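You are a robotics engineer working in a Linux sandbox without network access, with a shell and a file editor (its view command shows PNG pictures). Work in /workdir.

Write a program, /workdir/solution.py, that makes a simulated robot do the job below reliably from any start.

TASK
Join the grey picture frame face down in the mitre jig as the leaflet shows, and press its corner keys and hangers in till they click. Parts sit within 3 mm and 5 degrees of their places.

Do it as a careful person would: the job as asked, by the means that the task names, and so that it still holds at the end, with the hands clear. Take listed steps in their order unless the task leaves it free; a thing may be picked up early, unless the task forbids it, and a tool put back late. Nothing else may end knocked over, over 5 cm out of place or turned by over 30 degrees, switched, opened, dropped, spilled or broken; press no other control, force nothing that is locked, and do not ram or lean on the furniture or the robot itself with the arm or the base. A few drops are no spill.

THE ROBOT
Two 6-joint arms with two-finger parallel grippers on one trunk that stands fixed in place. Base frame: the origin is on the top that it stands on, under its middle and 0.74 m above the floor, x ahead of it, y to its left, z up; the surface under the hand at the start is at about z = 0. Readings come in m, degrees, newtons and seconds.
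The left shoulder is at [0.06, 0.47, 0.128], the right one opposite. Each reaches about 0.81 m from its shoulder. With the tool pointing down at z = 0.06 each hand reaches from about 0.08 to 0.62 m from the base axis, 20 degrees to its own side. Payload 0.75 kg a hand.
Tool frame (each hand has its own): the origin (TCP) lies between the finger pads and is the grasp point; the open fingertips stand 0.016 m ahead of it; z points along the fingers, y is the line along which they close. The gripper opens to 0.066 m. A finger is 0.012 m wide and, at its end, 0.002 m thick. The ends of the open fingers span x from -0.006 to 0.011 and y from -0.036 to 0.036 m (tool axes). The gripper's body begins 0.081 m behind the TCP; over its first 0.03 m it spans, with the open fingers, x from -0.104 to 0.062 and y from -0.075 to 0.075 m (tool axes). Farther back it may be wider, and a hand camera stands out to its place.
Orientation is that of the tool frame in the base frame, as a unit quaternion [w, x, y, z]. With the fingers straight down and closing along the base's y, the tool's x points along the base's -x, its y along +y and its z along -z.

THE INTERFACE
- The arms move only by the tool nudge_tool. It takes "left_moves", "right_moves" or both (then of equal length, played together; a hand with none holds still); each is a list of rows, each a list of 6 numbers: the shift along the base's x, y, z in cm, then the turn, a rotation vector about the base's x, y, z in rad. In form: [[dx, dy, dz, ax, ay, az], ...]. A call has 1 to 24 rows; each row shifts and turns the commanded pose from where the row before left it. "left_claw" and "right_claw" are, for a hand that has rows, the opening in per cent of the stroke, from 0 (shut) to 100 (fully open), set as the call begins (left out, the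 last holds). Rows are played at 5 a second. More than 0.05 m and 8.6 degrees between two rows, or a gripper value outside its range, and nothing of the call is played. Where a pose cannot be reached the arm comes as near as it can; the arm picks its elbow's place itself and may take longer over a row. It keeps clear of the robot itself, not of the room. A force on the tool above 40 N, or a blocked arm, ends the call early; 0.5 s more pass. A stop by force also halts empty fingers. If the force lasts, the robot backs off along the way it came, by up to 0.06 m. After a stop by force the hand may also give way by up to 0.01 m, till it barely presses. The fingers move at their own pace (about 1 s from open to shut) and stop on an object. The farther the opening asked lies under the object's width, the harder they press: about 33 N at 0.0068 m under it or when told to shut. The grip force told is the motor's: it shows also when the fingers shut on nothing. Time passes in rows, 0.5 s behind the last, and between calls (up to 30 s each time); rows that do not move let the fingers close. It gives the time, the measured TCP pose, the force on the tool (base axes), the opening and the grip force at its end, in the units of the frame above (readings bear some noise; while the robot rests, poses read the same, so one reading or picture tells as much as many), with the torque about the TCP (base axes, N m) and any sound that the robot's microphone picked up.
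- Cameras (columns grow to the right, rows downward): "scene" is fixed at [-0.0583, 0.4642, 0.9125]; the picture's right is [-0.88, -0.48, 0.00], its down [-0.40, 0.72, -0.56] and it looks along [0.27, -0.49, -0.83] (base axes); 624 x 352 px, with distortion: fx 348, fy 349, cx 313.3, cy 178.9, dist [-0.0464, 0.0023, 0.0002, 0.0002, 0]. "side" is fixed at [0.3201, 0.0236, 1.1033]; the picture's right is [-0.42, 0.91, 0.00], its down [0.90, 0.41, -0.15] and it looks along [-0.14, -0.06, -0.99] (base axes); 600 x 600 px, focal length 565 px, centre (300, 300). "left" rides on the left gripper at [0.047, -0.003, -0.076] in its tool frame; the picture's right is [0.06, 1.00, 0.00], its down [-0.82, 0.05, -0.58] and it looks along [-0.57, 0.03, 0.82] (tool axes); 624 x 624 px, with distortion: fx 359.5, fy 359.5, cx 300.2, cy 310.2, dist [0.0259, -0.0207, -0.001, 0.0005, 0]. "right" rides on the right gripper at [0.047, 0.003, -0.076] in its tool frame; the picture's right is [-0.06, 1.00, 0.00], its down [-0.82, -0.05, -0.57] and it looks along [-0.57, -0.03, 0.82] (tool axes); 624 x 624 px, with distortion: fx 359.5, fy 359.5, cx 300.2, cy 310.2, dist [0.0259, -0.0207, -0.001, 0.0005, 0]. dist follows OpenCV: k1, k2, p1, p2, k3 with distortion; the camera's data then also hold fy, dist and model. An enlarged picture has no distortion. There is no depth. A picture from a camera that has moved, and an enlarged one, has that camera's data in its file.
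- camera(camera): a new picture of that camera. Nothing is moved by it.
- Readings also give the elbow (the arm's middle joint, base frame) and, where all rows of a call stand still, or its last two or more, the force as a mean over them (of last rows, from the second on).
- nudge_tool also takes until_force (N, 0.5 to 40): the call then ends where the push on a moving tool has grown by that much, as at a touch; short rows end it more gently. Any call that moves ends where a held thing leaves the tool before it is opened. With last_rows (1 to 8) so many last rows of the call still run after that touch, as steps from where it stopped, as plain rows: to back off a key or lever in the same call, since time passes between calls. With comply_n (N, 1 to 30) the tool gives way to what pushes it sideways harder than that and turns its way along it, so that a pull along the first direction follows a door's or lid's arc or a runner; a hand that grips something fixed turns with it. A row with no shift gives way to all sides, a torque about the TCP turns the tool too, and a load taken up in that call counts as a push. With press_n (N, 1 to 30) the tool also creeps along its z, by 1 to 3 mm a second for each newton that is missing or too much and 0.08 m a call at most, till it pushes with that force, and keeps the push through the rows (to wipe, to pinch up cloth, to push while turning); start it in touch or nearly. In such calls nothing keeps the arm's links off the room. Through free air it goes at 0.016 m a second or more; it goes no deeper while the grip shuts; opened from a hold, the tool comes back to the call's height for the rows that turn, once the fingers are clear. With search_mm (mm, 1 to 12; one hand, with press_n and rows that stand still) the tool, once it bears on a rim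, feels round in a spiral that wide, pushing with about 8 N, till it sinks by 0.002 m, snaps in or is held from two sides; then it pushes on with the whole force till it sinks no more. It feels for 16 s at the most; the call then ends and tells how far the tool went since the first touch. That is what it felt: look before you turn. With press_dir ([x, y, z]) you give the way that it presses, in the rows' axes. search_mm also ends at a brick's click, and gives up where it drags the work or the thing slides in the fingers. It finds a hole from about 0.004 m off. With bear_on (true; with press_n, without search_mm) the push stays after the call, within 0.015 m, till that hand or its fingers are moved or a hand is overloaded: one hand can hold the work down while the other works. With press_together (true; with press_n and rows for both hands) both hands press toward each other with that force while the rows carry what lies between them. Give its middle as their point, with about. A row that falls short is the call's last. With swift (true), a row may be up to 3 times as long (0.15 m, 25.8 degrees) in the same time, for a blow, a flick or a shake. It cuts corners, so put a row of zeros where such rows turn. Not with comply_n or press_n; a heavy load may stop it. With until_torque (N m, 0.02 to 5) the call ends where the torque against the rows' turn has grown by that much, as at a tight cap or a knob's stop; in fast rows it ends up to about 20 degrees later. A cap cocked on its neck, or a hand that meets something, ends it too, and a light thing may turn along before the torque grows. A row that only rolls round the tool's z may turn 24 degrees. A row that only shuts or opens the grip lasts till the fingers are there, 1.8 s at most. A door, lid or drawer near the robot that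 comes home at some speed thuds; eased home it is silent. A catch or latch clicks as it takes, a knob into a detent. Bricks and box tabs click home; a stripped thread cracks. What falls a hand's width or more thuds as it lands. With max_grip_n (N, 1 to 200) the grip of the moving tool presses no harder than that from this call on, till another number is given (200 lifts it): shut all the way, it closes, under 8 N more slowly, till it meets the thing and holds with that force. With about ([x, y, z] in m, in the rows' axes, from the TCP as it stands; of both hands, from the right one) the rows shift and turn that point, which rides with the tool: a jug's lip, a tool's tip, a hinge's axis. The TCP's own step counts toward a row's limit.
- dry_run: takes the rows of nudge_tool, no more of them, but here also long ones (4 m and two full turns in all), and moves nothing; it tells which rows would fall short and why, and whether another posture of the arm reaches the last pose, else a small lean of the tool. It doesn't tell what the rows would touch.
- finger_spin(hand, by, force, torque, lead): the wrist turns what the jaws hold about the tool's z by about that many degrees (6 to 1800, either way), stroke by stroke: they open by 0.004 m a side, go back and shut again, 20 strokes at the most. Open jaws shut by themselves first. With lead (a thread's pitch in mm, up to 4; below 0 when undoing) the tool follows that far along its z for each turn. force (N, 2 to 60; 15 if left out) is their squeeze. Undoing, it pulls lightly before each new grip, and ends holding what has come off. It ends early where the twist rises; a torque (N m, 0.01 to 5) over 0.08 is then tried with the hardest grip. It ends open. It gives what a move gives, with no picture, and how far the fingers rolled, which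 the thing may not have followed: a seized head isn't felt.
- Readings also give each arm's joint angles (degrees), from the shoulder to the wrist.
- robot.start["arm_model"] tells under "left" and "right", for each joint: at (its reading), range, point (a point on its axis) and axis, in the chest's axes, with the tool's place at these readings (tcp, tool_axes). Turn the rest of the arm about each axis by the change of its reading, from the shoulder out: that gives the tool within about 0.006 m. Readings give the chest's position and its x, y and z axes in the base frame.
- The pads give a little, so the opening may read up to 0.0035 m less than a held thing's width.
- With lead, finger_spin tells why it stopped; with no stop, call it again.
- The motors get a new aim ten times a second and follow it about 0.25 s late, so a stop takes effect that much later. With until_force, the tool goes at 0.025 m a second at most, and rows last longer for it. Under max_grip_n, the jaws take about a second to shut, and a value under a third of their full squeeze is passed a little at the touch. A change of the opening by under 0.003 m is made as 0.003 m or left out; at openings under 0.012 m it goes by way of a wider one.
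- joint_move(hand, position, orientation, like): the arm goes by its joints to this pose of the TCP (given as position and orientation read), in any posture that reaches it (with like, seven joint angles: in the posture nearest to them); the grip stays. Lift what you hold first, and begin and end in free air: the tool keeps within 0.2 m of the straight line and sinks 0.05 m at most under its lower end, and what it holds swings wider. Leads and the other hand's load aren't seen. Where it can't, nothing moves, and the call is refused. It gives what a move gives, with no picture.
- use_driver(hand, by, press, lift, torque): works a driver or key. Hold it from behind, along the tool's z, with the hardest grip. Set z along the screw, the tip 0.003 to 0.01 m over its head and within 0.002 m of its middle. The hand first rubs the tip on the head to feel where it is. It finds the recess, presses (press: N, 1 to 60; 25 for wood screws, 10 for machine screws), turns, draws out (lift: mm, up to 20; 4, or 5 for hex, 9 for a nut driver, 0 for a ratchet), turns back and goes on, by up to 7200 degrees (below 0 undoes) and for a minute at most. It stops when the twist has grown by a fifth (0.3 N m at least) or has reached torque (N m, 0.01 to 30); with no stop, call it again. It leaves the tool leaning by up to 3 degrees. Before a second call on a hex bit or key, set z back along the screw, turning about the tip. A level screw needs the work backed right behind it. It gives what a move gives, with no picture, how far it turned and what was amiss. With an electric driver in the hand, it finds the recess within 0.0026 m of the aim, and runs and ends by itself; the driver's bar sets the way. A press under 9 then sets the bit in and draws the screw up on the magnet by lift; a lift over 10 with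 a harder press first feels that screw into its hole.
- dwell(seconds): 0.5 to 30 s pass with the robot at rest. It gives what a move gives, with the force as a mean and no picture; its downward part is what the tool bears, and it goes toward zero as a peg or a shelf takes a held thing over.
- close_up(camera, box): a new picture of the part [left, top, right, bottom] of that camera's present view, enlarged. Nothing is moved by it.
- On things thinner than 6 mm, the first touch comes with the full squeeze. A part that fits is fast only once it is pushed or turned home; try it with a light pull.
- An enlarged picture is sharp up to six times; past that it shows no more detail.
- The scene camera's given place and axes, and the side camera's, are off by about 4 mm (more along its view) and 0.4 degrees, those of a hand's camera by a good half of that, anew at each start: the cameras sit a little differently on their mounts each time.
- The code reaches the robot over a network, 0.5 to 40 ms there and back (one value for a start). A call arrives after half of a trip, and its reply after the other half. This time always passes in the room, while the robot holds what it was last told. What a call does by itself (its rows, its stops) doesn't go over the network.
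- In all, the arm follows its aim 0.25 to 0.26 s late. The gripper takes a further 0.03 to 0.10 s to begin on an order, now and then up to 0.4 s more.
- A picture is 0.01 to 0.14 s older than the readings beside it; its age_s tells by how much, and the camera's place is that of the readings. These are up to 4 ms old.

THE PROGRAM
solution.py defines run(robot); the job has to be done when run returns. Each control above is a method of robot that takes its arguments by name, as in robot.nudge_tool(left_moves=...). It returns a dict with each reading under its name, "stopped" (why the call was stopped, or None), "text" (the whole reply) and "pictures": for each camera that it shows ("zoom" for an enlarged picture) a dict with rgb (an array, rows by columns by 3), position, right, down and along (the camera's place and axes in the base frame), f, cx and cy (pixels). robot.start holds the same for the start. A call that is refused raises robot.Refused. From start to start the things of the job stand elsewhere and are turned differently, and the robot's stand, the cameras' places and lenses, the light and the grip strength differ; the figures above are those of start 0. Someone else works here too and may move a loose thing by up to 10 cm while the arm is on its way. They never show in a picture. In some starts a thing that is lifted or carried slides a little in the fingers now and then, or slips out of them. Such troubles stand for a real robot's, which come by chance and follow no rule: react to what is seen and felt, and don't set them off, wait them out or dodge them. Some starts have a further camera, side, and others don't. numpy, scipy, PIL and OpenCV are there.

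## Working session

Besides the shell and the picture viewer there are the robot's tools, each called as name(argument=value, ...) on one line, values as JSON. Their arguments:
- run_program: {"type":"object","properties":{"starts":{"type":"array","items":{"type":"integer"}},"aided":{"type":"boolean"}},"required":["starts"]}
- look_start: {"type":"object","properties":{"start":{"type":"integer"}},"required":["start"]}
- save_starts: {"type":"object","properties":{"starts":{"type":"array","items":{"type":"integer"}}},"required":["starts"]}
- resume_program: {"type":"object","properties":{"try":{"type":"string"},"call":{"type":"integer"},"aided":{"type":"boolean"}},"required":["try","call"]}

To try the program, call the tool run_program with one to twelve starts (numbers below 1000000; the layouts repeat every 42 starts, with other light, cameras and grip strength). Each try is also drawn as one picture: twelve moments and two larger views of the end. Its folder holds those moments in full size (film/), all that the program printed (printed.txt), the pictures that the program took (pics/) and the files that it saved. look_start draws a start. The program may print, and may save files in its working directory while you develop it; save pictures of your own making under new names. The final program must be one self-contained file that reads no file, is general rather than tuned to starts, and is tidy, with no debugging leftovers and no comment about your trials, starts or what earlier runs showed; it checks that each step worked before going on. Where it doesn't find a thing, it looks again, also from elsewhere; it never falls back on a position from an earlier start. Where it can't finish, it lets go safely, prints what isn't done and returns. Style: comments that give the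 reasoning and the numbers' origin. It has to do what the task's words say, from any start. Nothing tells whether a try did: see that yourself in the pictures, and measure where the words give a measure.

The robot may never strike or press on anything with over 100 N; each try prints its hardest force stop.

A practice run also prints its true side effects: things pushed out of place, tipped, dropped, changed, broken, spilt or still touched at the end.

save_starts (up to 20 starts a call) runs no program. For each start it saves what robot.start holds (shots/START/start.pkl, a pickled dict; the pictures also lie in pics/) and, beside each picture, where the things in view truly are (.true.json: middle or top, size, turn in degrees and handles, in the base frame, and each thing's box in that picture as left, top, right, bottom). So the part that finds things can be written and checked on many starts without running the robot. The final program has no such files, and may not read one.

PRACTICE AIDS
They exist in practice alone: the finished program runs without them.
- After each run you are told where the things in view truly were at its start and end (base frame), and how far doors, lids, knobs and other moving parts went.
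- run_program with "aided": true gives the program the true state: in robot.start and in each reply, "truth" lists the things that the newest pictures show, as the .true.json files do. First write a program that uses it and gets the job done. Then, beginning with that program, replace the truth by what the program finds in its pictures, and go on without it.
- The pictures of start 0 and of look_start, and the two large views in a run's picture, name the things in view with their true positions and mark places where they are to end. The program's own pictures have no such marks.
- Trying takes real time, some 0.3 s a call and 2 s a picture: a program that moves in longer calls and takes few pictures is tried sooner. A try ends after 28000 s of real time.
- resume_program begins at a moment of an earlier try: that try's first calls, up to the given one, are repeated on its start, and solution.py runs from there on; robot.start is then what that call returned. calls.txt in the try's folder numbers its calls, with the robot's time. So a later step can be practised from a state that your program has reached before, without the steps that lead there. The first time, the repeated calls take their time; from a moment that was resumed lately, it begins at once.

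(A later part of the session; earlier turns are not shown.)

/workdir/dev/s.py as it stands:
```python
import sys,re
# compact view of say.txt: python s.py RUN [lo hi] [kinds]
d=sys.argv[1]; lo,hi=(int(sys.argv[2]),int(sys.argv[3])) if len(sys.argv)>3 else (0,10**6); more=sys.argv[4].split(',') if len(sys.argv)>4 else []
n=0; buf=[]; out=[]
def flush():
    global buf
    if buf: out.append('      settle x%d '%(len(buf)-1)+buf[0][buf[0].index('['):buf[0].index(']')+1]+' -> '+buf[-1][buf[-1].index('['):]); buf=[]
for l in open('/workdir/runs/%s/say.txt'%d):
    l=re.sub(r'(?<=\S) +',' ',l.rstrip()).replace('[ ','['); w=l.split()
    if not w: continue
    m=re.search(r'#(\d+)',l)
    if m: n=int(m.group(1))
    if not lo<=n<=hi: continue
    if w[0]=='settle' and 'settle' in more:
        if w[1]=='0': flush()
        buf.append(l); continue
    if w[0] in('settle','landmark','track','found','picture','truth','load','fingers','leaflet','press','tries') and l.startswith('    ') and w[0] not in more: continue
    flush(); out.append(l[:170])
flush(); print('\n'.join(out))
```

```bash
cd /workdir; cat src/60_bench.py src/55_search.py
```

```text
# ----------------------------------------------------------------------------- what stands where

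class Kind:
    """How to search for one sort of thing.

    height (mm) is that of the plane on which its outline is drawn; attitudes are the ways that it can
    rest, as rotation vectors in degrees; doubt is how far (mm, degrees) a guess may be off; swing is
    how far (degrees) it may be turned in the fingers all at once."""

    def __init__(self, name, colour, height, shapes, yaws, doubt, attitudes=(0 * X,), swing=0):
        self.name, self.colour, self.height, self.shapes, self.doubt = name, colour, height * MM, shapes, doubt
        self.attitudes, self.swing = [rot(turn * DEG) for turn in attitudes], swing
        self.rests = [(shape, pose(-(R @ shape.middle) * [1, 1, 0], R)) for shape in shapes
                      for R in (about(Z, yaw * DEG) @ attitude for yaw in yaws for attitude in self.attitudes)]


SQUARE = range(-28, 29, 4)
JIGS = Kind("jig", "orange", 25, [JIG], SQUARE, (10, 4))
BOARDS = Kind("board", "wood", 6, [MOULDING_BOARD, FITTINGS_BOARD], SQUARE, (10, 4))
LENGTHS = Kind("moulding", "grey", 20, [MOULDINGS[1][1], MOULDINGS[3][1]], range(0, 360, 5), ((4, 4, 4), (1.5, 1.5, 3)))
# A key that isn't in holes rests on its pins and its corner, tipped by 18 degrees.
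KEYS = Kind("corner key", "white", 18, [KEY], range(0, 360, 15), ((4, 4, 5), (14, 14, 12)),
            (18 * unit(X - Y), 0 * X), 14)
HANGERS = Kind("hanger", "brass", 10, [HANGER], range(0, 360, 15), ((4, 4, 4), (10, 6, 10)),
               (90 * X, 180 * X, 0 * X), 28)


class Thing:
    """Something on the table at the pose T; for a part in the fingers, T is in the hand's frame."""

    def __init__(self, kind, shape, T, cov=None):
        self.kind, self.shape, self.T, self.cov = kind, shape, T, cov
        self.view = None  # the picture in which it was last measured
        self.fit = None  # and how well it fitted there
        self.anchor = None  # for a part that sits in the jig: its pose in the jig's frame
        self.home = False  # whether it has clicked in
        self.missed = False  # whether a picture has failed to show it in its seat
        # Its edge points but for the pins, which may be down in holes.
        self.body = shape.points[(shape.points[:, 2] >= 0) | (kind is LENGTHS)]

    @property
    def middle(self):
        return apply(self.T, self.shape.middle)

    def resting(self):
        """The poses within 25 degrees in which it would rest on a level surface, the nearest first."""
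        ups = [self.T[:3, :3] @ (side * R[2])
               for R in self.kind.attitudes for side in ((1,) if abs(R[2, 2]) > 0.5 else (1, -1))]
        return [pose(self.middle, rot(np.cross(up, Z) / np.sinc(np.arccos(min(up[2], 1)) / np.pi)) @ self.T[:3, :3])
                @ pose(-self.shape.middle) for up in sorted(ups, key=lambda up: -up[2]) if up[2] > np.cos(25 * DEG)]


def level_doubt(shape, T, doubt):
    """The covariance of a pose that is unsure along and about the room's axes, at the shape's middle."""
    return spread(*map(np.asarray, doubt), pose(shape.middle, T[:3, :3].T))


class Bench:
    """All that is known of the things on the table, kept up to date from the hands' cameras."""

    def __init__(self, robot):
        self.robot = robot
        self.calibration = Calibration({side: Chain(robot.start, side) for side in MOUNTS})
        self.arms = [Arm(robot, side, self.calibration) for side in MOUNTS]
        self.landmarks, self.parts = [], []
        self.looks = 0
        self.hints = []  # parts that were glimpsed, but not well enough to be sure of them
        # Until the leaflet is found, all the room that it might take up is kept clear.
        self.fixed = [(STANDS, np.eye(4)), *((LEAFLET, placed(420, y, 0)) for y in (-200, 200))]

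    @property
    def jig(self):
        return next((thing for thing in self.landmarks if thing.kind is JIGS), None)

    def relief(self, but=None):
        return Relief([*self.fixed, *((t.shape, t.T) for t in self.landmarks + self.parts if t is not but)])

    def covers(self, view, but=None):
        """What may hide a thing, in the camera's frame."""
        back, arm = inv(view.pose), view.arm
        return [(t.shape, arm.tips @ t.T if t is arm.load else back @ t.T)
                for t in (*self.landmarks, *self.parts, arm.load) if t and t is not but]

    def calibrate(self, view):
        """Corrects the arm's errors by the landmarks in the picture."""
        calibration, side = self.calibration, view.arm.side
        calibration.move(side, view.q)
        for landmark in self.landmarks:
            view.pose = view.arm.camera(view.q)
            ways, covers = list(calibration.expect(side, view.q, landmark)), self.covers(view, landmark)
            # A few edge points would fit anywhere, so they can't bear out a surprise.
            count = len(visible_edges(view, landmark.shape, ways[0][1], covers)[0])
            fit = best_fit(view, landmark.shape, covers,
                           [(*way[:3], view.mask(landmark.kind.colour), 99) for way in ways[:1 + count // 55]])
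            say('    landmark', landmark.kind.name, '%.2f %d' % (fit.score, fit.count), fit.attempt, difference(fit.T, ways[0][1]) / np.r_[[MM] * 3, [DEG] * 3])  #DBG
            if fit.score > 0.5:
                calibration.correct(ways[fit.attempt], fit)
        view.pose = view.arm.camera(view.q)
        for landmark in self.landmarks:
            landmark.T = calibration.landmark(landmark)

    def measure(self, view, thing, cov, handicap=0.1):
        """Fits a thing to the picture, resting flat if it can be; the fit also tells how its colour
        matches and how much of it is seen."""
        covers, mask, back = self.covers(view, thing), view.mask(thing.kind.colour), inv(view.pose)
        flat = np.linalg.inv(np.linalg.inv(cov) + np.linalg.inv(level_doubt(thing.shape, thing.T, (99, (0.4, 0.4, 99)))))
        tries = [(0, back @ T, flat, *how) for T in thing.resting() for how in ((mask, 99), (None, 4))]
        if thing.anchor is None:
            tries.append((handicap, back @ thing.T, cov + level_doubt(thing.shape, thing.T, (0, (3, 3, 0))), mask, 99))
        fit = best_fit(view, thing.shape, covers, tries)
        fit.match, fit.share = outline_match(view, thing.shape, fit.T, thing.kind.colour, covers)
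        fit.quality = fit.score + fit.match
        return fit

    def discover(self, view, kind):
        """Gives the things of a kind that the picture may show where nothing of their colour is known."""
        free = view.valid.astype(np.float32)
        known = [(t.shape, t.T) for t in self.landmarks + self.parts if t.kind is kind]
        for shape, T in known + self.fixed * (kind.colour != "wood"):
            free[view.silhouette(shape.solids, inv(view.pose) @ T, 4)] = 0
        misses = itertools.count()
        for _ in range(6):
            rivals = []
            for shape, T in guesses(view, kind.colour, kind.height, kind.rests, free):
                thing = Thing(kind, shape, T)
                if not rivals or norm(thing.middle - rivals[0].middle) < 0.4 * shape.radius and all(
                        shape is not other.shape or angle(inv(T) @ other.T) > 22 * DEG for other in rivals):
                    rivals.append(thing)
                if len(rivals) == 2 + 2 * len(kind.attitudes):
                    break
            if not rivals:
                return
            relief = self.relief()
            for thing in rivals:
                if kind not in (JIGS, BOARDS):
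                    thing.T = shifted(thing.T, -Z * relief.clearance(thing.T, thing.shape.points, 0))
                thing.fit = self.measure(view, thing, level_doubt(thing.shape, thing.T, kind.doubt))
            best = max(rivals, key=lambda t: (t.fit.quality - 0.6) * t.fit.count ** 0.25)
            for shape, T in (best.shape, best.fit.T), (rivals[0].shape, inv(view.pose) @ rivals[0].T):
                free[view.silhouette(shape.solids, T, 3)] = 0
            best.T, best.cov = view.pose @ best.fit.T, best.fit.cov
            say('    found', kind.name, best.middle / MM, ' '.join('%.2f/%.2f/%.2f%s' % (t.fit.score, t.fit.match, t.fit.share, '*' * (t is best)) for t in rivals))  #DBG
            if best.fit.quality > 0.9:
                yield best
            elif next(misses):
                return

    def find_landmarks(self, view):
        for kind in JIGS, BOARDS:
            missing = [shape for shape in kind.shapes if all(shape is not t.shape for t in self.landmarks)]
            for thing in itertools.islice(self.discover(view, kind), len(missing)):
                if thing.shape in missing and thing.fit.score > 0.55 and min(thing.fit.match, thing.fit.share) > 0.5:
                    missing.remove(thing.shape)
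                    self.calibration.add(thing, thing.T)
                    thing.T = self.calibration.landmark(thing)
                    self.landmarks.append(thing)
                    self.calibrate(view)

    def find_leaflet(self, views):
        """It leans, so it has no footprint to match; its edges are tried at each place in all pictures."""
        places = pose(GRID[175:265:2, 195:425:3].reshape(-1, 3), about(Z, np.radians([[-3], [0], [3]]))).reshape(-1, 4, 4)
        edge, score = LEAFLET.points[::11], 0
        for view in views:
            signed = (2 * view.mask("white") - 1) * view.valid
            for step in 4 * MM, 12 * MM:
                inside, outside = (sample(signed, view.project(apply(inv(view.pose) @ places, edge + way)))
                                   for way in np.multiply.outer((step, -step), unit(LEAFLET.middle - edge)))
                score += np.minimum(inside, -outside).clip(0).sum(1)
        say('    leaflet', places[score.argmax(), :2, 3] / MM, score.max())  #DBG
        if score.max() > 25:
            self.fixed[1:] = [(LEAFLET, places[score.argmax()])]

    def put_on(self, ground, view, part, fit):
        """Moves a fitting's fit along the line of sight until it rests on the ground. Its distance, told by
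        its size, is unsure by 2 per cent, the ground's height by 1.5 mm. Tells whether it can rest there."""
        if part.kind is LENGTHS:
            return True
        sight, shares = apply(fit.T, part.shape.middle), np.linspace(-0.06, 0.06, 31)
        places = view.pose @ shifted(fit.T, np.outer(shares, sight))
        gaps = (np.minimum(ground.clearance(places, part.body, -4), 0)
                + np.maximum(ground.clearance(places, part.shape.points, 4), 0))
        best = np.argmin((shares / 0.02) ** 2 + np.minimum((gaps / (1.5 * MM)) ** 2, 12))
        fit.slide = shares[best]  #DBG
        along = np.r_[0.01 * sight @ fit.T[:3, :3], 0, 0, 0]
        fit.T, fit.cov = inv(view.pose) @ places[best], fit.cov + np.outer(along, along)
        # It may lie partly on another fitting.
        crowded = any(p.kind is not LENGTHS and p is not part and 8 * MM < norm(p.middle - part.middle) < 45 * MM
                      for p in self.parts)
        return -4 * MM < gaps[best] < (12 if crowded else 4) * MM

    def follow(self, view, part, ground):
        """Refits a known part. A loose one that has plainly gone is forgotten, a seated one only noted."""
        seated = part.anchor is not None
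        if seated:
            part.T, doubt = self.jig.T @ part.anchor, (1.2, 0.4 if part.kind is LENGTHS else 2)
            part.cov = np.zeros((6, 6))
        else:
            # The arms' errors differ the more, the farther apart two pictures are taken.
            way = difference(view.pose, part.view.pose)
            doubt = np.multiply(min(1 + 15 * norm(way[:3]) + 3 * norm(way[3:]), 4), (1, 0.5))
        place = inv(view.pose) @ part.T
        if part.home or outline_match(view, part.shape, place, part.kind.colour, self.covers(view, part))[1] < 0.15:
            return
        fit = self.measure(view, part, part.cov + level_doubt(part.shape, part.T, doubt))
        possible = seated or self.put_on(ground, view, part, fit)
        T, near = view.pose @ fit.T, norm(apply(place, part.shape.middle)) < 0.25
        say('    track', part.kind.name, 'A' * seated, part.middle / MM, '%.2f/%.2f/%.2f' % (fit.score, fit.match, fit.share), difference(T, part.T) / np.r_[[MM] * 3, [DEG] * 3], '' if possible else 'IMPOSSIBLE')  #DBG
        if fit.score > 0.5 and (seated or fit.match > 0.3) and possible:
            part.T, part.cov, part.view, part.fit, part.missed = T, fit.cov, view, fit, False
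        elif seated:
            part.missed |= near and fit.share > 0.5 and fit.score < 0.3
        elif fit.share > 0.4 and (fit.quality < 0.75 or near and not possible):
            say('  FORGET', part.kind.name, part.middle / MM, '%.2f/%.2f/%.2f' % (fit.score, fit.match, fit.share), possible)  #DBG
            self.forget(part)

    def track(self, view):
        """Follows the known parts and looks for new ones. A fitting that fits poorly may have fallen
        over, so it is searched for anew."""
        ground = Relief([(t.shape, t.T) for t in self.landmarks + self.parts if t.kind not in (KEYS, HANGERS) or t.home])
        for part in list(self.parts):
            self.follow(view, part, ground)
        for kind in () if view.arm.load else (LENGTHS, KEYS, HANGERS):
            poor = [p for p in self.parts if p.kind is kind is not LENGTHS and p.view is view and p.anchor is None
                    and p.fit.quality < 1.3 and p.fit.share > 0.6]
            self.parts = [part for part in self.parts if part not in poor]
            for part in self.discover(view, kind):
                shape = identify(view, part.shape, part.fit.T) if kind is LENGTHS else part.shape
                sure = (shape and part.fit.score > 0.55 and part.fit.match > 0.45 and part.fit.share > 0.7
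                        and self.put_on(ground, view, part, part.fit))
                part.T, part.cov = view.pose @ part.fit.T, part.fit.cov
                old = next((p for p in poor if norm(p.middle - part.middle) < p.shape.radius), None)
                if old:
                    if sure and part.fit.quality > old.fit.quality + 0.1:
                        say('  REFOUND', kind.name, difference(part.T, old.T) / np.r_[[MM] * 3, [DEG] * 3], '%.2f %.2f' % (old.fit.quality, part.fit.quality))  #DBG
                        old.T, old.cov, old.fit = part.T, part.cov, part.fit
                elif sure:
                    part.shape, part.view = shape, view
                    self.parts = [p for p in self.parts if kind is not LENGTHS or p.shape is not shape] + [part]
                else:
                    self.hints.append(part)
            self.parts += poor

    def forget(self, part):
        self.parts.remove(part)
        self.hints.append(part)

    def picture(self, arm):
        return self.robot.camera(camera=arm.side)["pictures"][arm.side]

    def look(self, arm):
        snapshot(self, arm)  #DBG
        view = arm.view(self.picture(arm))
        if arm.load:
            self.measure_load(view)
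        self.calibrate(view)
        self.find_landmarks(view)
        self.track(view)
        self.looks += 1
        debug(self, view)  #DBG
        return view

    def measure_load(self, view):
        """The jaws square a part up along their y, but it may slide and swing between them."""
        arm, load = view.arm, view.arm.load
        mask, T = view.mask(load.kind.colour), arm.tips @ load.T
        # Each try: its handicap, the swing, how far (mm, degrees) it may be off, and how to look for edges.
        tries = [(0, 0, (1, 0.5, 1), (1, 1.5, 1), None, 3), (0.03, 0, (2, 1, 2), (1.5, 1.5, 1.5), None, 7),
                 (0.06, 0, (4, 1, 4), (2, 1, 2), mask, 99), (0.12, 0, (3, 1, 3), (3, 7, 3), mask, 99),
                 (0.2, 0, (10, 1, 8), (5, 18, 5), mask, 99)]
        if load.kind is HANGERS and abs(unit(apply(T, load.shape.middle)) @ T[:3, 2]) > np.cos(30 * DEG):
            # Seen from right above it is a plain oblong, which tells little of its distance or its swing.
            tries = [(0, 0, (1, 0.5, 0.2), (0.3, 0.1, 1), None, 3), (0.06, 0, (4, 1, 0.3), (0.3, 0.1, 2), mask, 99)]
        tries += [(0.2, way * load.kind.swing, (3, 1, 3), (2, 7, 2), *how)
                  for way in (-1, 1) for how in ((mask, 99), (None, 7)) if load.kind.swing]
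        fit = best_fit(view, load.shape, self.covers(view, load), [
            (handicap, arm.tips @ pose(rotation=about(Y, swing * DEG)) @ load.T,
             spread(np.array(shift), np.array(turn), inv(load.T)), *how)
            for handicap, swing, shift, turn, *how in tries])
        say('    load %.2f %d' % (fit.score, fit.count), difference(inv(arm.tips) @ fit.T, load.T) / np.r_[[MM] * 3, [DEG] * 3])  #DBG
        # A fit that has left the fingertips has run off along the line of sight.
        if fit.score > 0.45 and load.shape.distance(apply(inv(fit.T), arm.tips[:3, 3])) < 6 * MM:
            load.T = inv(arm.tips) @ fit.T


# ----------------------------------------------------------------------------- finding a shape in a picture

GRID = np.stack(np.meshgrid(np.arange(0.02, 0.66, 2 * MM), np.arange(-0.62, 0.62, 2 * MM), [0.0],
                            indexing="ij"), -1)[:, :, 0]


def top_view(view, image, height):
    """The image as it lies on a level plane, on a 2 mm grid over the table; zero where it is unseen."""
    return sample(image, view.project(apply(inv(view.pose), GRID + Z * height)))


def table_tones(views):
    """The table top's tones: it has the commonest hue among the brighter pixels around the work."""
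    near = (abs(GRID[..., 0] - 0.265) < 0.165) & (abs(GRID[..., 1]) < 0.5)
    tones = np.vstack([top_view(view, view.tones, 0)[near & (top_view(view, view.valid, 0) > 0)] for view in views])
    tones = tones[tones[:, 0] > np.median(tones[:, 0]) - 0.2]
    counts, red, yellow = np.histogram2d(tones[:, 1], tones[:, 2], 120, [(-0.6, 0.6), (-0.4, 0.8)])
    i, j = np.unravel_index(cv2.GaussianBlur(counts, (0, 0), 2).argmax(), counts.shape)
    return np.median(tones[norm(tones[:, 1:] - (red[i], yellow[j]) - 0.005) < 0.04], axis=0)


def stencil(shape, T):
    """The footprint of shape at T, about the origin, as +1, with a 6 mm rim of -1/2 around it."""
    half = int(norm(apply(T, shape.corners)[:, :2]).max() / (2 * MM)) + 4
    image = np.zeros((2 * half + 1,) * 2, np.float32)
    for corners in shape.solids[:shape.count]:
        cells = (apply(T, corners)[:, 1::-1] / (2 * MM) + half) * 8
        cv2.fillConvexPoly(image, cv2.convexHull(cells.round().astype(np.int32)), 1, shift=3)
    return 1.5 * image - 0.5 * cv2.dilate(image, np.ones((7, 7)))


def guesses(view, colour, height, rests, free):
    """Places where the free pixels of a colour match a footprint, as (shape, pose), the best first.

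    rests lists the shapes and their attitudes. Scores count the area that is explained, so a
    long shape beats a short one that would fit inside it."""
    signed = top_view(view, (2 * view.mask(colour) - 1) * free, height)
    least = 0.2 * (stencil(*rests[-1]) > 0).sum()
    cells = np.argwhere(cv2.medianBlur(signed, 3) > 0)
    if len(cells) < least:
        return []
    rim = int(rests[0][0].radius / (2 * MM))
    window = tuple(map(slice, np.maximum(cells.min(0) - rim, 0), cells.max(0) + rim))
    signed, places, found = signed[window], GRID[window], []
    for shape, T in rests:
        score = cv2.filter2D(signed, -1, stencil(shape, T), borderType=cv2.BORDER_CONSTANT)
        peaks = (score == cv2.dilate(score, np.ones((15, 15)))) & (score > least)
        found += [(s, shape, shifted(T, place)) for s, place in zip(score[peaks], places[peaks])]
    return [(shape, T) for _, shape, T in sorted(found, key=lambda guess: -guess[0])]


def outline_match(view, shape, T, colour, covers=()):
    """How well the colour ends at the outline of shape (from -1 to 1), and the share of it in sight."""
    index, pixels, normals = visible_edges(view, shape, T, covers, outline=True)
    outer = ~shape.rim[index]
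    if outer.sum() < 8:
        return 0.0, 0.0
    inside, outside = (sample(view.mask(colour), (pixels + step * normals)[outer, None]) for step in (-2.5, 3))
    return (inside - outside).mean(), len(index) / len(shape.edges(inv(T)[:3, 3], outline=True)[0])


def identify(view, shape, T):
    """Which moulding of that length lies at T, by its holes; None if they aren't all plain to see."""
    drilled, plain = (m for _, m, _ in MOULDINGS if m.radius == shape.radius)
    pixels = view.project(apply(T, drilled.holes[:, None] + np.outer([0, -8, 8], X * MM)))
    bright = sample(view.tones, pixels)[..., 0]
    dark = bright[:, 1:].min(1) - bright[:, 0] > 0.3
    if view.shows(pixels.reshape(-1, 2)).all() and dark[:2].all() and dark[2] == dark[3]:
        return drilled if dark[2] else plain
    return None
```

```bash
cd /workdir; cat src/10_geometry.py src/25_models.py; cat dev/head.py dev/e_job.py
```

```text
import itertools

import cv2
import numpy as np
from scipy.linalg import block_diag
from scipy.spatial import ConvexHull
from scipy.spatial.transform import Rotation

MM = 1e-3
DEG = np.pi / 180
X, Y, Z = np.eye(3)


class Trouble(Exception):
    """A step did not work; the job looks again and takes it up from what it finds."""


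# ----------------------------------------------------------------------------- rigid motions
# A pose is a 4 x 4 matrix. A small change of it is (shift, rotation vector) in its own frame.

def norm(v):
    return np.linalg.norm(v, axis=-1)


def unit(v):
    return v / norm(v)[..., None]


def rot(vector):
    return cv2.Rodrigues(np.asarray(vector, float))[0]


def about(axis, angles):
    """Rotation matrices about one axis, for an array of angles."""
    K, angles = skew(axis), np.asarray(angles)[..., None, None]
    return np.eye(3) + np.sin(angles) * K + (1 - np.cos(angles)) * (K @ K)


def rotvec(matrix):
    return Rotation.from_matrix(matrix[:3, :3]).as_rotvec()


def angle(matrix):
    return np.arccos(np.clip((np.trace(matrix[:3, :3]) - 1) / 2, -1, 1))


def pose(position=(0, 0, 0), rotation=np.eye(3)):
    T = np.zeros(np.broadcast_shapes(np.shape(position)[:-1], rotation.shape[:-2]) + (4, 4))
    T[..., :3, :3], T[..., :3, 3], T[..., 3, 3] = rotation, position, 1
    return T


def placed(x, y, z, yaw=0):
    """A level pose, from millimetres and degrees."""
    return pose(np.array([x, y, z]) * MM, about(Z, yaw * DEG))


def inv(T):
    return pose(-T[:3, :3].T @ T[:3, 3], T[:3, :3].T)


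def apply(T, points):
    points = np.asarray(points)
    return points @ T[..., :3, :3].swapaxes(-1, -2) + (T[..., None, :3, 3] if T.ndim > 2 else T[:3, 3])


def shifted(T, shift):
    return pose(T[..., :3, 3] + shift, T[..., :3, :3])


def motion(change):
    return pose(change[:3], rot(change[3:]))


def difference(T, reference):
    """The change that takes reference to T."""
    D = inv(reference) @ T
    return np.r_[D[:3, 3], rotvec(D)]


def skew(v):
    return np.array([[0, -v[2], v[1]], [v[2], 0, -v[0]], [-v[1], v[0], 0]])


def adjoint(T):
    """Carries a small change from T's own frame to the frame that T is given in."""
    R = T[:3, :3]
    return np.block([[R, skew(T[:3, 3]) @ R], [np.zeros((3, 3)), R]])


def spread(shift, turn, frame=np.eye(4)):
    """Covariance of a pose that is unsure by so many mm and degrees along and about frame's axes."""
    A = adjoint(frame) * np.r_[np.ones(3) * shift * MM, np.ones(3) * turn * DEG]
    return A @ A.T


# ----------------------------------------------------------------------------- the things
# All sizes are in mm, measured by fitting these shapes to enlarged pictures of the things.

SIGNS = list(itertools.product((1, -1), (1, -1)))


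def moulding(length, drilled):
    """x runs along it, y towards the rebate, and z = 0 is its back, where the holes are."""
    def mitred(y0, y1):
        return [(s * (length / 2 - 14 - y), y) for s in (1, -1) for y in (y0, y1)]
    holes = [((s * (length / 2 - 36), -3, 0), 3.75) for s in (1, -1)]
    holes += [((s * 16, -3, 0), 2.7) for s in (1, -1) if drilled]
    return Shape([prism(mitred(-14, 8), (-20, 0)), prism(mitred(8, 14), (-20, -8))], 2.5, holes)


def stop(x, y, top):
    """One of the jig's orange stops; its chamfer leads a moulding in from 2.5 mm off."""
    (x0, x1), (y0, y1) = sorted(x), sorted(y)
    return box(x, y, (14, top - 4)) + box((x0 + 2.5, x1 - 2.5), (y0 + 2.5, y1 - 2.5), (top,))


JIG = Shape([s for a, b in SIGNS for s in (stop((a * 90.4, a * 102.4), (b * 70.4, b * 132.4), 27),
                                           stop((a * 40.4, a * 90.4), (b * 120.4, b * 132.4), 27),
                                           stop((a * 39.4, a * 61.4), (b * 69.4, b * 91.4), 24))],
            3, bulk=[box((-115, 115), (-145, 145), (0, 14))])

# The leaflet's steps 2 to 5: name, shape, and place in the jig, with the long edge outward.
MOULDINGS = [("drilled long moulding", moulding(240, True), placed(76, 0, 34, 90)),
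             ("plain long moulding", moulding(240, False), placed(-76, 0, 34, -90)),
             ("drilled short moulding", moulding(180, True), placed(0, 106, 34, 180)),
             ("plain short moulding", moulding(180, False), placed(0, -106, 34, 0))]

# A key's origin is its outer corner, a hanger's its middle; z = 0 rests on the frame's back.
# The key's edges are bevelled, so its outline is that of a body 0.45 mm thinner each way.
KEY_PINS, HANGER_PINS = np.array([(32, 7, 0), (7, 32, 0)]), np.array([(16, 0, 0), (-16, 0, 0)])
KEY = Shape([prism(rounded(39, 14, 3.75), (0.45, 8.55)), prism(rounded(14, 39, 3.75), (0.45, 8.55)),
             *(turned(x, y, [(3.45, 0.45), (3.45, -6.2), (2.5, -8.7)]) for x, y, _ in KEY_PINS)], 1.3)
HANGER = Shape([box((-21, 21), (-4.8, 4.8), (6.25, 8.3)),
                *(box((s * 21, s * 11.2), (-4.8, 4.8), (0, 6.25)) for s in (1, -1)),
                *(turned(x, y, [(2.4, 0), (2.4, -6.1), (1.3, -8.6)]) for x, y, _ in HANGER_PINS)], 1.2)

MOULDING_BOARD = Shape([box((-135, 135), (-125, 125), (0, 6))], 4)
KEY_BLOCKS, HANGER_BLOCKS = list(itertools.product((8, -72), (57.5, -38))), [(80.5, 55), (80.5, -40)]
FITTINGS_BOARD = Shape(
    [box((-115, 115), (-100, 100), (0, 6)),
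     *(box((x - 24, x + 24), (y - 24, y + 24), (6, 17)) for x, y in KEY_BLOCKS),
     *(box((x - 7, x + 7), (y - 24, y + 24), (6, 17)) for x, y in HANGER_BLOCKS)], 3,
    [*(((x + s, y + s, 17), 4.2) for x, y in KEY_BLOCKS for s in (12.5, -12.5)),
     *(((x, y + s, 17), 3.2) for x, y in HANGER_BLOCKS for s in (16, -16))])

# The leaflet's origin is the middle of its foot; it leans back by 30 degrees.
LEAFLET = Shape([[(x + back, y, z) for x, z in ((0, 1), (152, 265)) for back in (0, 2) for y in (-210, 210)]], 6)

# The robot's own standing parts, in the base frame: the camera pole's foot and the arms' bases.
STANDS = Shape([turned(0, 0, [(55, 0), (55, 45), (35, 130)]),
                *(turned(60, y, profile) for y in (470, -470)
                  for profile in ([(110, 0), (110, 15)], [(65, 0), (65, 190)]))], 20)

# The hand's frame has the tool's axes, and its origin midway between the two fingertips.
TIP = placed(3, 0, 16)
STROKE = 66 * MM
# The cameras' given places in the tool's frame.
MOUNTS = {"left": pose(np.array([47, -2.8, -76]) * MM, rot(np.array([-28.08, -26.44, 83.63]) * DEG)),
          "right": pose(np.array([47, 2.8, -76]) * MM, rot(np.array([-26.88, -28.54, 90.22]) * DEG))}


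def finger(side):
    """A wedge, 10 mm wide at its tip; side is the sign of its y."""
    def section(back):
        return box((-5 - 0.357 * back, 5 + 0.196 * back),
                   (side * 0.098 * back, side * (1.66 + 0.448 * back)), (-back,))
    across = side * 6, side * 33
    return section(0) + section(66), box((-25, 20), across, (-54,)) + box((-28, 30), across, (-66, -84))


def fingers(opening):
    return [np.add(solid, (0, side * opening / MM / 2, 0)) for side in (1, -1) for solid in finger(side)]


# The rest of the hand: the fingers' rail, the camera, the housing opposite it, and the wrist.
HAND_BODY = [box((-30, 28), (-75, 75), (-97, -118)), box((35, 59), (-14, 14), (-84, -110)),
             box((-107, -30), (-24, 24), (-108, -150)), box((-38, 32), (-35, 35), (-118, -240))]
import pickle as _pickle, time as _time, os as _os, traceback as _tb
REC=None
def say(*a):
    with open('say.txt','a') as f: print(*a,file=f)
def hear(r):
    k=[x for x in r if 'sound' in x or 'hear' in x or 'microphone' in x]
    if k or r['stopped']: say('      #%d'%REC.n,{x:r[x] for x in k},r['stopped'])
def stage(job):
    say('== stage #%d t=%.0f wall %.0f'%(REC.n,REC.last['time_s'],_time.time()-REC.t0),[s.name for s in job.unfinished()[0]])
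def debug(bench,view):
    im=np.clip(view.rgb[:,:,::-1]*1.25,0,255).astype('u1'); arm=view.arm; back=inv(view.pose); sc=1.5
    im=cv2.resize(im,None,fx=sc,fy=sc,interpolation=cv2.INTER_CUBIC)
    for t in bench.landmarks+bench.parts+[arm.load]*bool(arm.load):
        T=arm.tips@t.T if t is arm.load else back@t.T
        idx,px,n=visible_edges(view,t.shape,T,bench.covers(view,t))
        col=(0,255,0) if t is arm.load else (255,255,0) if t in bench.landmarks else (255,0,255) if getattr(t,'view',None) is view else (0,0,255)
        for u in (px+0.5)*sc-0.5: cv2.circle(im,(int(round(u[0]*16)),int(round(u[1]*16))),9,col,-1,cv2.LINE_AA,4)
    n=getattr(view,'n',REC.n); cv2.putText(im,'%d %s'%(n,arm.side),(4,20),0,0.7,(0,255,255),1)
    _os.makedirs('v',exist_ok=True); k=len(_os.listdir('v')); cv2.imwrite('v/%04d_%03d.jpg'%(n,k),im,[cv2.IMWRITE_JPEG_QUALITY,88])
    say('    picture #%d'%n,arm.side,'tips',arm.hand()[:3,3]/MM)
    tr=REC.truth
    if tr and bench.jig and view.q is arm.q:
        jig=[t for t in REC.first if t['name']=='mitre jig']
        off=np.r_[bench.jig.T[:2,3]-jig[0]['centre'][:2],0] if jig else np.zeros(3)
        for t in bench.parts+[arm.load]*bool(arm.load):
            T=arm.hand()@t.T if t is arm.load else t.T; m=apply(T,t.shape.middle)-off
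            if t is not arm.load and (t.view is not view or norm(m-arm.hand()[:3,3])>.07): continue
            c=[u for u in tr if u['name'].endswith(t.kind.name)]
            if c:
                u=min(c,key=lambda u:norm(m-u['centre'])); yaw=(np.degrees(np.arctan2(T[1,0],T[0,0]))-u['yaw']+90)%180-90
                say('      truth','LOAD' if t is arm.load else '',u['name'],np.array(u['centre'])/MM,u['yaw'],u['tilt'],'err',(m-u['centre'])/MM,'dyaw %.1f tilt %.1f'%(yaw,np.degrees(np.arccos(np.clip(T[2,2],-1,1)))))
_SH=[m[1] for m in MOULDINGS]+[KEY,HANGER,JIG,MOULDING_BOARD,FITTINGS_BOARD]
def snapshot(b,arm):
    if REC is None: return
    th=lambda t: t and dict(shape=[s is t.shape for s in _SH].index(True),T=t.T,cov=t.cov,anchor=t.anchor,vpose=t.view.pose if t.view else None)
    c=b.calibration
    with open('snap.pkl','ab') as out: _pickle.dump(dict(n=REC.n+1,side=arm.side,q=arm.q,opening=arm.opening,tips=arm.tips,table=arm.table,load=th(arm.load),parts=[th(t) for t in b.parts],
      landmarks=[th(t) for t in b.landmarks],state=c.state,cov=c.cov,doubt=c.doubt,seen=c.seen_from,leaf=[T for _,T in b.fixed[1:]]),out)
class Recorder:
    def __init__(s,robot):
        global REC
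        REC=s; s.r=robot; s.start=robot.start; s.Refused=robot.Refused; s.f=open('log.pkl','wb'); s.n=0; s.w('start',{},robot.start); s.last=robot.start; s.first=s.truth=robot.start.get('truth'); s.t0=_time.time()
    def w(s,name,kw,r):
        d=dict(r); d['pictures']={c:dict(p,rgb=cv2.imencode('.png',p['rgb'],[cv2.IMWRITE_PNG_COMPRESSION,1])[1]) for c,p in (r.get('pictures') or {}).items()}
        _pickle.dump((name,kw,d),s.f); s.f.flush()
    def __getattr__(s,name):
        def call(**kw):
            r=getattr(s.r,name)(**kw); s.n+=1; s.w(name,kw,r)
            if 'time_s' in r: s.last=r
            if r.get('truth'): s.truth=r['truth']
            return r
        return call
np.set_printoptions(precision=1,suppress=True,linewidth=190,floatmode='fixed')
_run=run
def run(robot):
    try: _run(Recorder(robot))
    except Exception: say(_tb.format_exc()); print(_tb.format_exc()[-600:])
```

run_program(starts=[14,15,16,17,18,19], aided=true)

```text
start 14: the program ran to its end; ended at 608 s after 366 calls; force stops 0; side effects: none; picture: runs/027_start14/film.png
truly, at the start (base frame, m): plain long moulding middle [0.291, 0.209, 0.016], turned -15.0 degrees; plain short moulding middle [0.34, 0.363, 0.015], turned -4.0 degrees; drilled long moulding middle [0.307, 0.267, 0.016], turned -15.0 degrees; drilled short moulding middle [0.276, 0.151, 0.016], turned -15.0 degrees; corner key middle [0.176, -0.33, 0.009], turned 93.0 degrees; corner key middle [0.311, -0.326, 0.015], turned 46.0 degrees; corner key middle [0.424, -0.37, 0.012], turned -82.0 degrees; corner key middle [0.267, -0.465, 0.009], turned -140.0 degrees; bridge hanger middle [0.423, -0.308, 0.011], turned -88.0 degrees; bridge hanger middle [0.243, -0.341, 0.011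], turned -37.0 degrees; mitre jig middle [0.29, -0.08, 0.014], turned -90.0 degrees; joining leaflet middle [0.574, -0.112, 0.133], turned -90.0 degrees; moulding board middle [0.299, 0.238, 0.003], turned -105.0 degrees; fittings board middle [0.307, -0.351, 0.009], turned -94.0 degrees
truly, at the end (base frame, m): plain long moulding middle [0.214, -0.079, 0.024], turned -90.0 degrees; plain short moulding middle [0.291, -0.186, 0.024], turned 0.0 degrees; drilled long moulding middle [0.366, -0.079, 0.024], turned 90.0 degrees; drilled short moulding middle [0.29, 0.026, 0.024], turned -180.0 degrees; corner key middle [0.357, -0.175, 0.035], turned 91.0 degrees; corner key middle [0.357, 0.017, 0.034], turned -179.0 degrees; corner key middle [0.224, 0.017, 0.034], turned -91.0 degrees; corner key middle [0.224, -0.176, 0.034], turned 0.0 degrees; bridge hanger middle [0.369, -0.079, 0.035], turned 90.0 degrees; bridge hanger middle [0.29, 0.029, 0.035], turned 180.0 degrees; fittings board middle [0.302, -0.349, 0.009], turned -94.0 degrees; lantern plinth middle [0.534, -0.525, 0.012], turned -104.0 degrees; moulding board middle [0.299, 0.238, 0.003], turned -105.0 degrees
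Setback: the moulding is not where it was
Setback: the moulding is not where it was
Setback: the corner key does not lie as it seemed
Setback: the corner key does not lie as it seemed
Setback: the corner key is not where it was
The frame is joined; all keys and hangers are in.

start 15: the program ran to its end; ended at 557 s after 373 calls; force stops 0; side effects: none; picture: runs/027_start15/film.png
truly, at the start (base frame, m): plain long moulding middle [0.295, 0.215, 0.016], turned 8.0 degrees; plain short moulding middle [0.278, 0.334, 0.016], turned 8.0 degrees; drilled long moulding middle [0.287, 0.274, 0.016], turned 8.0 degrees; drilled short moulding middle [0.303, 0.155, 0.016], turned 8.0 degrees; corner key middle [0.172, -0.31, 0.009], turned 37.0 degrees; corner key middle [0.238, -0.397, 0.017], turned -90.0 degrees; corner key middle [0.391, -0.447, 0.015], turned -146.0 degrees; corner key middle [0.238, -0.477, 0.009], turned 14.0 degrees; bridge hanger middle [0.29, -0.347, 0.011], turned -155.0 degrees; bridge hanger middle [0.317, -0.47, 0.009], turned 62.0 degrees; mitre jig middle [0.29, -0.08, 0.014], turned -90.0 degrees; joining leaflet middle [0.563, -0.057, 0.133], turned -91.0 degrees; moulding board middle [0.291, 0.244, 0.003], turned -82.0 degrees; fittings board middle [0.31, -0.36, 0.009], turned -90.0 degrees
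truly, at the end (base frame, m): plain long moulding middle [0.214, -0.079, 0.024], turned -90.0 degrees; plain short moulding middle [0.29, -0.186, 0.024], turned 0.0 degrees; drilled long moulding middle [0.366, -0.08, 0.024], turned 90.0 degrees; drilled short moulding middle [0.291, 0.026, 0.024], turned -180.0 degrees; corner key middle [0.357, 0.017, 0.034], turned 179.0 degrees; corner key middle [0.224, -0.176, 0.035], turned 0.0 degrees; corner key middle [0.357, -0.176, 0.035], turned 90.0 degrees; corner key middle [0.224, 0.017, 0.034], turned -91.0 degrees; bridge hanger middle [0.291, 0.029, 0.035], turned -180.0 degrees; bridge hanger middle [0.369, -0.08, 0.035], turned 90.0 degrees; fittings board middle [0.309, -0.36, 0.009], turned -90.0 degrees; moulding board middle [0.291, 0.244, 0.003], turned -82.0 degrees; lantern plinth middle [0.586, -0.531, 0.012], turned -94.0 degrees
Setback: the drilled long moulding does not go down in the jig
Setback: the drilled long moulding does not go down in the jig
Setback: the drilled long moulding does not go down in the jig
The frame is joined; all keys and hangers are in.

start 16: the program ran to its end; ended at 546 s after 365 calls; force stops 0; side effects: none; picture: runs/027_start16/film.png
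truly, at the start (base frame, m): plain long moulding middle [0.23, 0.276, 0.016], turned -179.0 degrees; plain short moulding middle [0.323, 0.403, 0.016], turned -1.0 degrees; drilled long moulding middle [0.321, 0.343, 0.016], turned -1.0 degrees; drilled short moulding middle [0.318, 0.223, 0.016], turned -1.0 degrees; corner key middle [0.187, -0.262, 0.009], turned 136.0 degrees; corner key middle [0.272, -0.358, 0.017], turned 93.0 degrees; corner key middle [0.338, -0.307, 0.015], turned 79.0 degrees; corner key middle [0.336, -0.405, 0.015], turned 68.0 degrees; bridge hanger middle [0.239, -0.222, 0.011], turned 151.0 degrees; bridge hanger middle [0.383, -0.376, 0.018], turned -96.0 degrees; mitre jig middle [0.29, -0.03, 0.014], turned -90.0 degrees; joining leaflet middle [0.547, -0.056, 0.133], turned -90.0 degrees; fittings board middle [0.308, -0.328, 0.009], turned -96.0 degrees; moulding board middle [0.321, 0.313, 0.003], turned -91.0 degrees
truly, at the end (base frame, m): plain long moulding middle [0.214, -0.03, 0.024], turned -90.0 degrees; plain short moulding middle [0.29, -0.136, 0.024], turned 0.0 degrees; drilled long moulding middle [0.366, -0.031, 0.024], turned 90.0 degrees; drilled short moulding middle [0.289, 0.076, 0.024], turned -180.0 degrees; corner key middle [0.357, -0.127, 0.034], turned 91.0 degrees; corner key middle [0.224, -0.127, 0.034], turned 0.0 degrees; corner key middle [0.223, 0.066, 0.034], turned -91.0 degrees; corner key middle [0.356, 0.066, 0.034], turned 179.0 degrees; bridge hanger middle [0.289, 0.079, 0.035], turned 0.0 degrees; bridge hanger middle [0.369, -0.031, 0.035], turned -90.0 degrees; fittings board middle [0.307, -0.328, 0.009], turned -96.0 degrees; moulding board middle [0.321, 0.313, 0.003],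 turned -91.0 degrees; lantern plinth middle [0.559, -0.456, 0.012], turned -70.0 degrees
The frame is joined; all keys and hangers are in.

start 17: the program ran to its end; ended at 547 s after 361 calls; force stops 1, the hardest at 40 N; side effects: none; picture: runs/027_start17/film.png
truly, at the start (base frame, m): plain long moulding middle [0.357, 0.249, 0.016], turned 170.0 degrees; plain short moulding middle [0.339, 0.392, 0.016], turned 164.0 degrees; drilled long moulding middle [0.304, 0.332, 0.016], turned -9.0 degrees; drilled short moulding middle [0.285, 0.214, 0.016], turned -9.0 degrees; corner key middle [0.234, -0.201, 0.012], turned 179.0 degrees; corner key middle [0.309, -0.416, 0.012], turned -26.0 degrees; corner key middle [0.317, -0.252, 0.017], turned -90.0 degrees; corner key middle [0.221, -0.424, 0.011], turned 8.0 degrees; bridge hanger middle [0.434, -0.324, 0.009], turned 142.0 degrees; bridge hanger middle [0.266, -0.289, 0.011], turned 1.0 degrees; mitre jig middle [0.29, -0.03, 0.014], turned -90.0 degrees; fittings board middle [0.31, -0.31, 0.009], turned -90.0 degrees; moulding board middle [0.299, 0.303, 0.003], turned -99.0 degrees; joining leaflet middle [0.572, -0.053, 0.133], turned -89.0 degrees
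truly, at the end (base frame, m): plain long moulding middle [0.214, -0.03, 0.024], turned -90.0 degrees; plain short moulding middle [0.29, -0.136, 0.024], turned 0.0 degrees; drilled long moulding middle [0.366, -0.031, 0.024], turned 90.0 degrees; drilled short moulding middle [0.289, 0.075, 0.024], turned -180.0 degrees; corner key middle [0.357, -0.127, 0.034], turned 91.0 degrees; corner key middle [0.223, 0.066, 0.035], turned -91.0 degrees; corner key middle [0.224, -0.127, 0.034], turned 0.0 degrees; corner key middle [0.356, 0.066, 0.034], turned 179.0 degrees; bridge hanger middle [0.289, 0.078, 0.035], turned 2.0 degrees; bridge hanger middle [0.369, -0.031, 0.035], turned 90.0 degrees; fittings board middle [0.31, -0.311, 0.009], turned -90.0 degrees; moulding board middle [0.299, 0.303, 0.003], turned -99.0 degrees; lantern plinth middle [0.56, -0.497, 0.012], turned -76.0 degrees
The frame is joined; all keys and hangers are in.

start 18: the program ran to its end; ended at 598 s after 356 calls; force stops 0; side effects: none; picture: runs/027_start18/film.png
truly, at the start (base frame, m): plain long moulding middle [0.286, 0.251, 0.016], turned -10.0 degrees; plain short moulding middle [0.282, 0.395, 0.016], turned 169.0 degrees; drilled long moulding middle [0.297, 0.31, 0.016], turned -10.0 degrees; drilled short moulding middle [0.276, 0.192, 0.016], turned -10.0 degrees; corner key middle [0.447, -0.311, 0.009], turned -86.0 degrees; corner key middle [0.257, -0.223, 0.017], turned -70.0 degrees; corner key middle [0.369, -0.436, 0.009], turned 108.0 degrees; corner key middle [0.322, -0.21, 0.012], turned 77.0 degrees; bridge hanger middle [0.304, -0.29, 0.011], turned 161.0 degrees; bridge hanger middle [0.242, -0.294, 0.011], turned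 165.0 degrees; mitre jig middle [0.29, -0.03, 0.014], turned -90.0 degrees; joining leaflet middle [0.576, -0.022, 0.133], turned -93.0 degrees; fittings board middle [0.31, -0.31, 0.009], turned -90.0 degrees; moulding board middle [0.292, 0.281, 0.003], turned -100.0 degrees; lantern plinth middle [0.543, -0.486, 0.012], turned -99.0 degrees
truly, at the end (base frame, m): plain long moulding middle [0.214, -0.031, 0.024], turned -90.0 degrees; plain short moulding middle [0.282, 0.395, 0.016], turned 169.0 degrees; drilled long moulding middle [0.365, -0.03, 0.024], turned 90.0 degrees; drilled short moulding middle [0.318, -0.037, 0.027], turned -90.0 degrees; corner key middle [0.447, -0.311, 0.009], turned -86.0 degrees; corner key middle [0.257, -0.223, 0.017], turned -70.0 degrees; corner key middle [0.369, -0.436, 0.009], turned 108.0 degrees; corner key middle [0.322, -0.21, 0.012], turned 77.0 degrees; bridge hanger middle [0.304, -0.29, 0.011], turned 161.0 degrees; bridge hanger middle [0.242, -0.294, 0.011], turned 165.0 degrees; fittings board middle [0.31, -0.31, 0.009], turned -90.0 degrees; moulding board middle [0.292, 0.281, 0.003], turned -100.0 degrees; lantern plinth middle [0.543, -0.486, 0.012], turned -99.0 degrees
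Setback: the drilled short moulding does not go down in the jig
Setback: the drilled short moulding does not go down in the jig
Setback: the drilled short moulding does not go down in the jig
Setback: the drilled short moulding does not go down in the jig
Setback: the drilled short moulding does not go down in the jig
Setback: the drilled short moulding does not go down in the jig
Setback: the drilled short moulding does not go down in the jig
Setback: the drilled short moulding does not go down in the jig
Setback: the drilled short moulding does not go down in the jig
Setback: the drilled short moulding does not go down in the jig
Setback: the drilled short moulding does not go down in the jig
Setback: the drilled short moulding does not go down in the jig
Setback: the drilled short moulding does not go down in the jig
Setback: the drilled short moulding does not go down in the jig
Setback: the moulding is not where it was
Setback: no moulding that is needed can be found
Not done: drilled short moulding, plain short moulding, near right corner key, far right corner key, far left corner key, near left corner key, far hanger, left hanger

start 19: the program ran to its end; ended at 647 s after 400 calls; force stops 0; side effects: none; picture: runs/027_start19/film.png
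truly, at the start (base frame, m): plain long moulding middle [0.299, 0.26, 0.016], turned -8.0 degrees; plain short moulding middle [0.391, 0.385, 0.016], turned -15.0 degrees; drilled long moulding middle [0.307, 0.319, 0.016], turned -8.0 degrees; drilled short moulding middle [0.291, 0.2, 0.016], turned -8.0 degrees; corner key middle [0.21, -0.287, 0.017], turned 146.0 degrees; corner key middle [0.269, -0.406, 0.015], turned -110.0 degrees; corner key middle [0.317, -0.262, 0.017], turned -89.0 degrees; corner key middle [0.345, -0.356, 0.017], turned 6.0 degrees; bridge hanger middle [0.359, -0.207, 0.005], turned 9.0 degrees; bridge hanger middle [0.407, -0.325, 0.011], turned 101.0 degrees; mitre jig middle [0.29, -0.03, 0.014], turned -90.0 degrees; joining leaflet middle [0.568, -0.041, 0.133], turned -91.0 degrees; fittings board middle [0.311, -0.32, 0.009], turned -89.0 degrees; moulding board middle [0.303, 0.289, 0.003], turned -98.0 degrees
truly, at the end (base frame, m): plain long moulding middle [0.214, -0.03, 0.024], turned -90.0 degrees; plain short moulding middle [0.29, -0.136, 0.024], turned 0.0 degrees; drilled long moulding middle [0.367, -0.03, 0.024], turned 90.0 degrees; drilled short moulding middle [0.291, 0.076, 0.024], turned -180.0 degrees; corner key middle [0.224, 0.066, 0.034], turned -90.0 degrees; corner key middle [0.357, 0.067, 0.034], turned -179.0 degrees; corner key middle [0.224, -0.127, 0.034], turned 0.0 degrees; corner key middle [0.357, -0.127, 0.035], turned 91.0 degrees; bridge hanger middle [0.291, 0.079, 0.035], turned 1.0 degrees; bridge hanger middle [0.37, -0.03, 0.035], turned 90.0 degrees; fittings board middle [0.308, -0.322, 0.009], turned -89.0 degrees; moulding board middle [0.303, 0.289, 0.003], turned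 -98.0 degrees; lantern plinth middle [0.546, -0.489, 0.012], turned -59.0 degrees
The frame is joined; all keys and hangers are in.
```

```bash
cd /workdir; python dev/s.py 027_start18 | cut -c1-200 | sed -n 1,90p
```

```text
== stage #18 t=30 wall 85 ['drilled long moulding']
  pick moulding [292.5 313.0 14.0] cost 0.9 0 6 0
  pick moulding [292.5 312.4 15.4] cost -0.1 0 6 0
  gripped 27.2
  to drilled long moulding [366.0 -27.0 34.0] [0.0 0.0 90.8] hand z [0.0 -0.3 -1.0] x 0.3
  laid [0.7 0.4 1.3]
  released True [365.7 -27.0 24.1]
== stage #41 t=83 wall 129 ['plain long moulding']
  pick moulding [283.1 252.7 14.8] cost 0.6 0 4 0
  pick moulding [282.6 252.6 16.2] cost -0.4 0 4 0
  gripped 27.2
  to plain long moulding [214.3 -29.3 34.0] [0.0 0.0 -89.2] hand z [0.0 0.0 -1.0] x 0.0
  laid [0.1 0.5 0.1]
  released True [214.2 -29.5 23.8]
== stage #68 t=118 wall 171 ['drilled short moulding']
  pick moulding [273.2 193.6 15.0] cost 0.3 0 4 0
  pick moulding [281.9 206.7 17.2] cost -0.7 0 4 0
  gripped 27.2
  to drilled short moulding [288.7 77.4 34.0] [-0.0 -0.0 -179.2] hand z [0.0 -0.0 -1.0] x 0.0
  laid [2.3 8.2 9.0]
TROUBLE the drilled short moulding does not go down in the jig
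== stage #91 t=152 wall 212 ['drilled short moulding']
  to drilled short moulding [288.5 77.5 34.0] [-0.0 -0.0 -179.2] hand z [0.2 0.0 -1.0] x 0.2
  laid [2.8 8.5 8.1]
TROUBLE the drilled short moulding does not go down in the jig
== stage #105 t=167 wall 235 ['drilled short moulding']
  to drilled short moulding [288.4 77.5 34.0] [-0.0 -0.0 -179.2] hand z [0.3 0.0 -0.9] x 0.3
  laid [2.6 8.2 8.7]
TROUBLE the drilled short moulding does not go down in the jig
== stage #119 t=182 wall 257 ['drilled short moulding']
  to drilled short moulding [288.2 77.6 34.0] [-0.0 -0.0 -179.2] hand z [0.5 0.0 -0.9] x 0.5
  laid [3.3 8.7 7.9]
TROUBLE the drilled short moulding does not go down in the jig
== stage #133 t=198 wall 280 ['drilled short moulding']
  to drilled short moulding [288.2 77.4 34.0] [-0.0 -0.0 -179.2] hand z [0.6 0.0 -0.8] x 0.6
  laid [5.1 8.3 8.7]
TROUBLE the drilled short moulding does not go down in the jig
== stage #147 t=213 wall 303 ['drilled short moulding']
  to drilled short moulding [288.1 77.4 34.0] [-0.0 -0.0 -179.2] hand z [0.8 0.0 -0.6] x 0.8
  laid [3.0 7.3 0.9]
TROUBLE the drilled short moulding does not go down in the jig
== stage #161 t=228 wall 326 ['drilled short moulding']
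  to drilled short moulding [288.2 77.2 34.0] [-0.0 -0.0 -179.2] hand z [0.8 0.0 -0.6] x 0.8
  laid [2.7 7.3 1.3]
TROUBLE the drilled short moulding does not go down in the jig
== stage #176 t=245 wall 348 ['drilled short moulding']
  to drilled short moulding [288.2 77.1 34.0] [-0.0 -0.0 -179.2] hand z [0.8 0.0 -0.6] x 0.8
  laid [3.2 7.1 1.5]
TROUBLE the drilled short moulding does not go down in the jig
== stage #191 t=261 wall 373 ['drilled short moulding']
  to drilled short moulding [288.2 77.1 34.0] [-0.0 -0.0 -179.2] hand z [0.8 0.0 -0.6] x 0.8
  laid [2.3 7.9 1.2]
TROUBLE the drilled short moulding does not go down in the jig
== stage #204 t=275 wall 394 ['drilled short moulding']
  to drilled short moulding [288.2 77.1 34.0] [-0.0 -0.0 -179.2] hand z [0.8 0.0 -0.6] x 0.8
  laid [1.8 7.6 1.5]
TROUBLE the drilled short moulding does not go down in the jig
== stage #219 t=291 wall 420 ['drilled short moulding']
  to drilled short moulding [288.3 77.1 34.0] [-0.0 -0.0 -179.2] hand z [0.8 0.0 -0.6] x 0.8
  laid [3.7 7.7 1.1]
TROUBLE the drilled short moulding does not go down in the jig
== stage #231 t=303 wall 439 ['drilled short moulding']
  to drilled short moulding [288.2 77.0 34.0] [-0.0 -0.0 -179.2] hand z [0.8 0.0 -0.6] x 0.8
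  laid [2.8 7.4 1.2]
TROUBLE the drilled short moulding does not go down in the jig
== stage #244 t=317 wall 459 ['drilled short moulding']
  to drilled short moulding [288.2 77.0 34.0] [-0.0 -0.0 -179.2] hand z [0.8 0.0 -0.6] x 0.8
  laid [3.0 7.6 1.2]
TROUBLE the drilled short moulding does not go down in the jig
== stage #256 t=329 wall 478 ['drilled short moulding']
  to drilled short moulding [288.2 77.0 34.0] [-0.0 -0.0 -179.2] hand z [0.8 0.0 -0.6] x 0.8
  laid [5.6 19.3 1.6]
TROUBLE the drilled short moulding does not go down in the jig
== stage #272 t=347 wall 505 ['drilled short moulding']
  to rest [288.7 39.7 102.2] [-46.3 -47.6 -80.5] hand z [-0.0 -0.0 -1.0] x 0.0
  FORGET moulding [288.6 31.1 96.5] 0.23/0.22/0.90 True
TROUBLE the moulding is not where it was
== stage #281 t=360 wall 524 ['drilled short moulding']
  hunt moulding [317.8 302.9 20.1] 9
  hunt moulding [308.5 247.3 14.9] 8
  hunt moulding [314.5 -54.2 55.6] 8
  hunt moulding [319.1 200.9 15.4] 7
  hunt moulding [315.2 -50.2 47.6] 6
  hunt moulding [315.0 -33.1 49.4] 5
  hunt moulding [314.2 -39.9 47.9] 5
  hunt moulding [318.4 -37.9 55.8] 5
  hunt moulding [288.6 31.1 96.5] 5
  hunt moulding [313.4 -35.8 41.1] 5
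  hunt moulding [311.0 -31.9 48.9] 4
  hunt moulding [311.4 -41.6 41.8] 4
```

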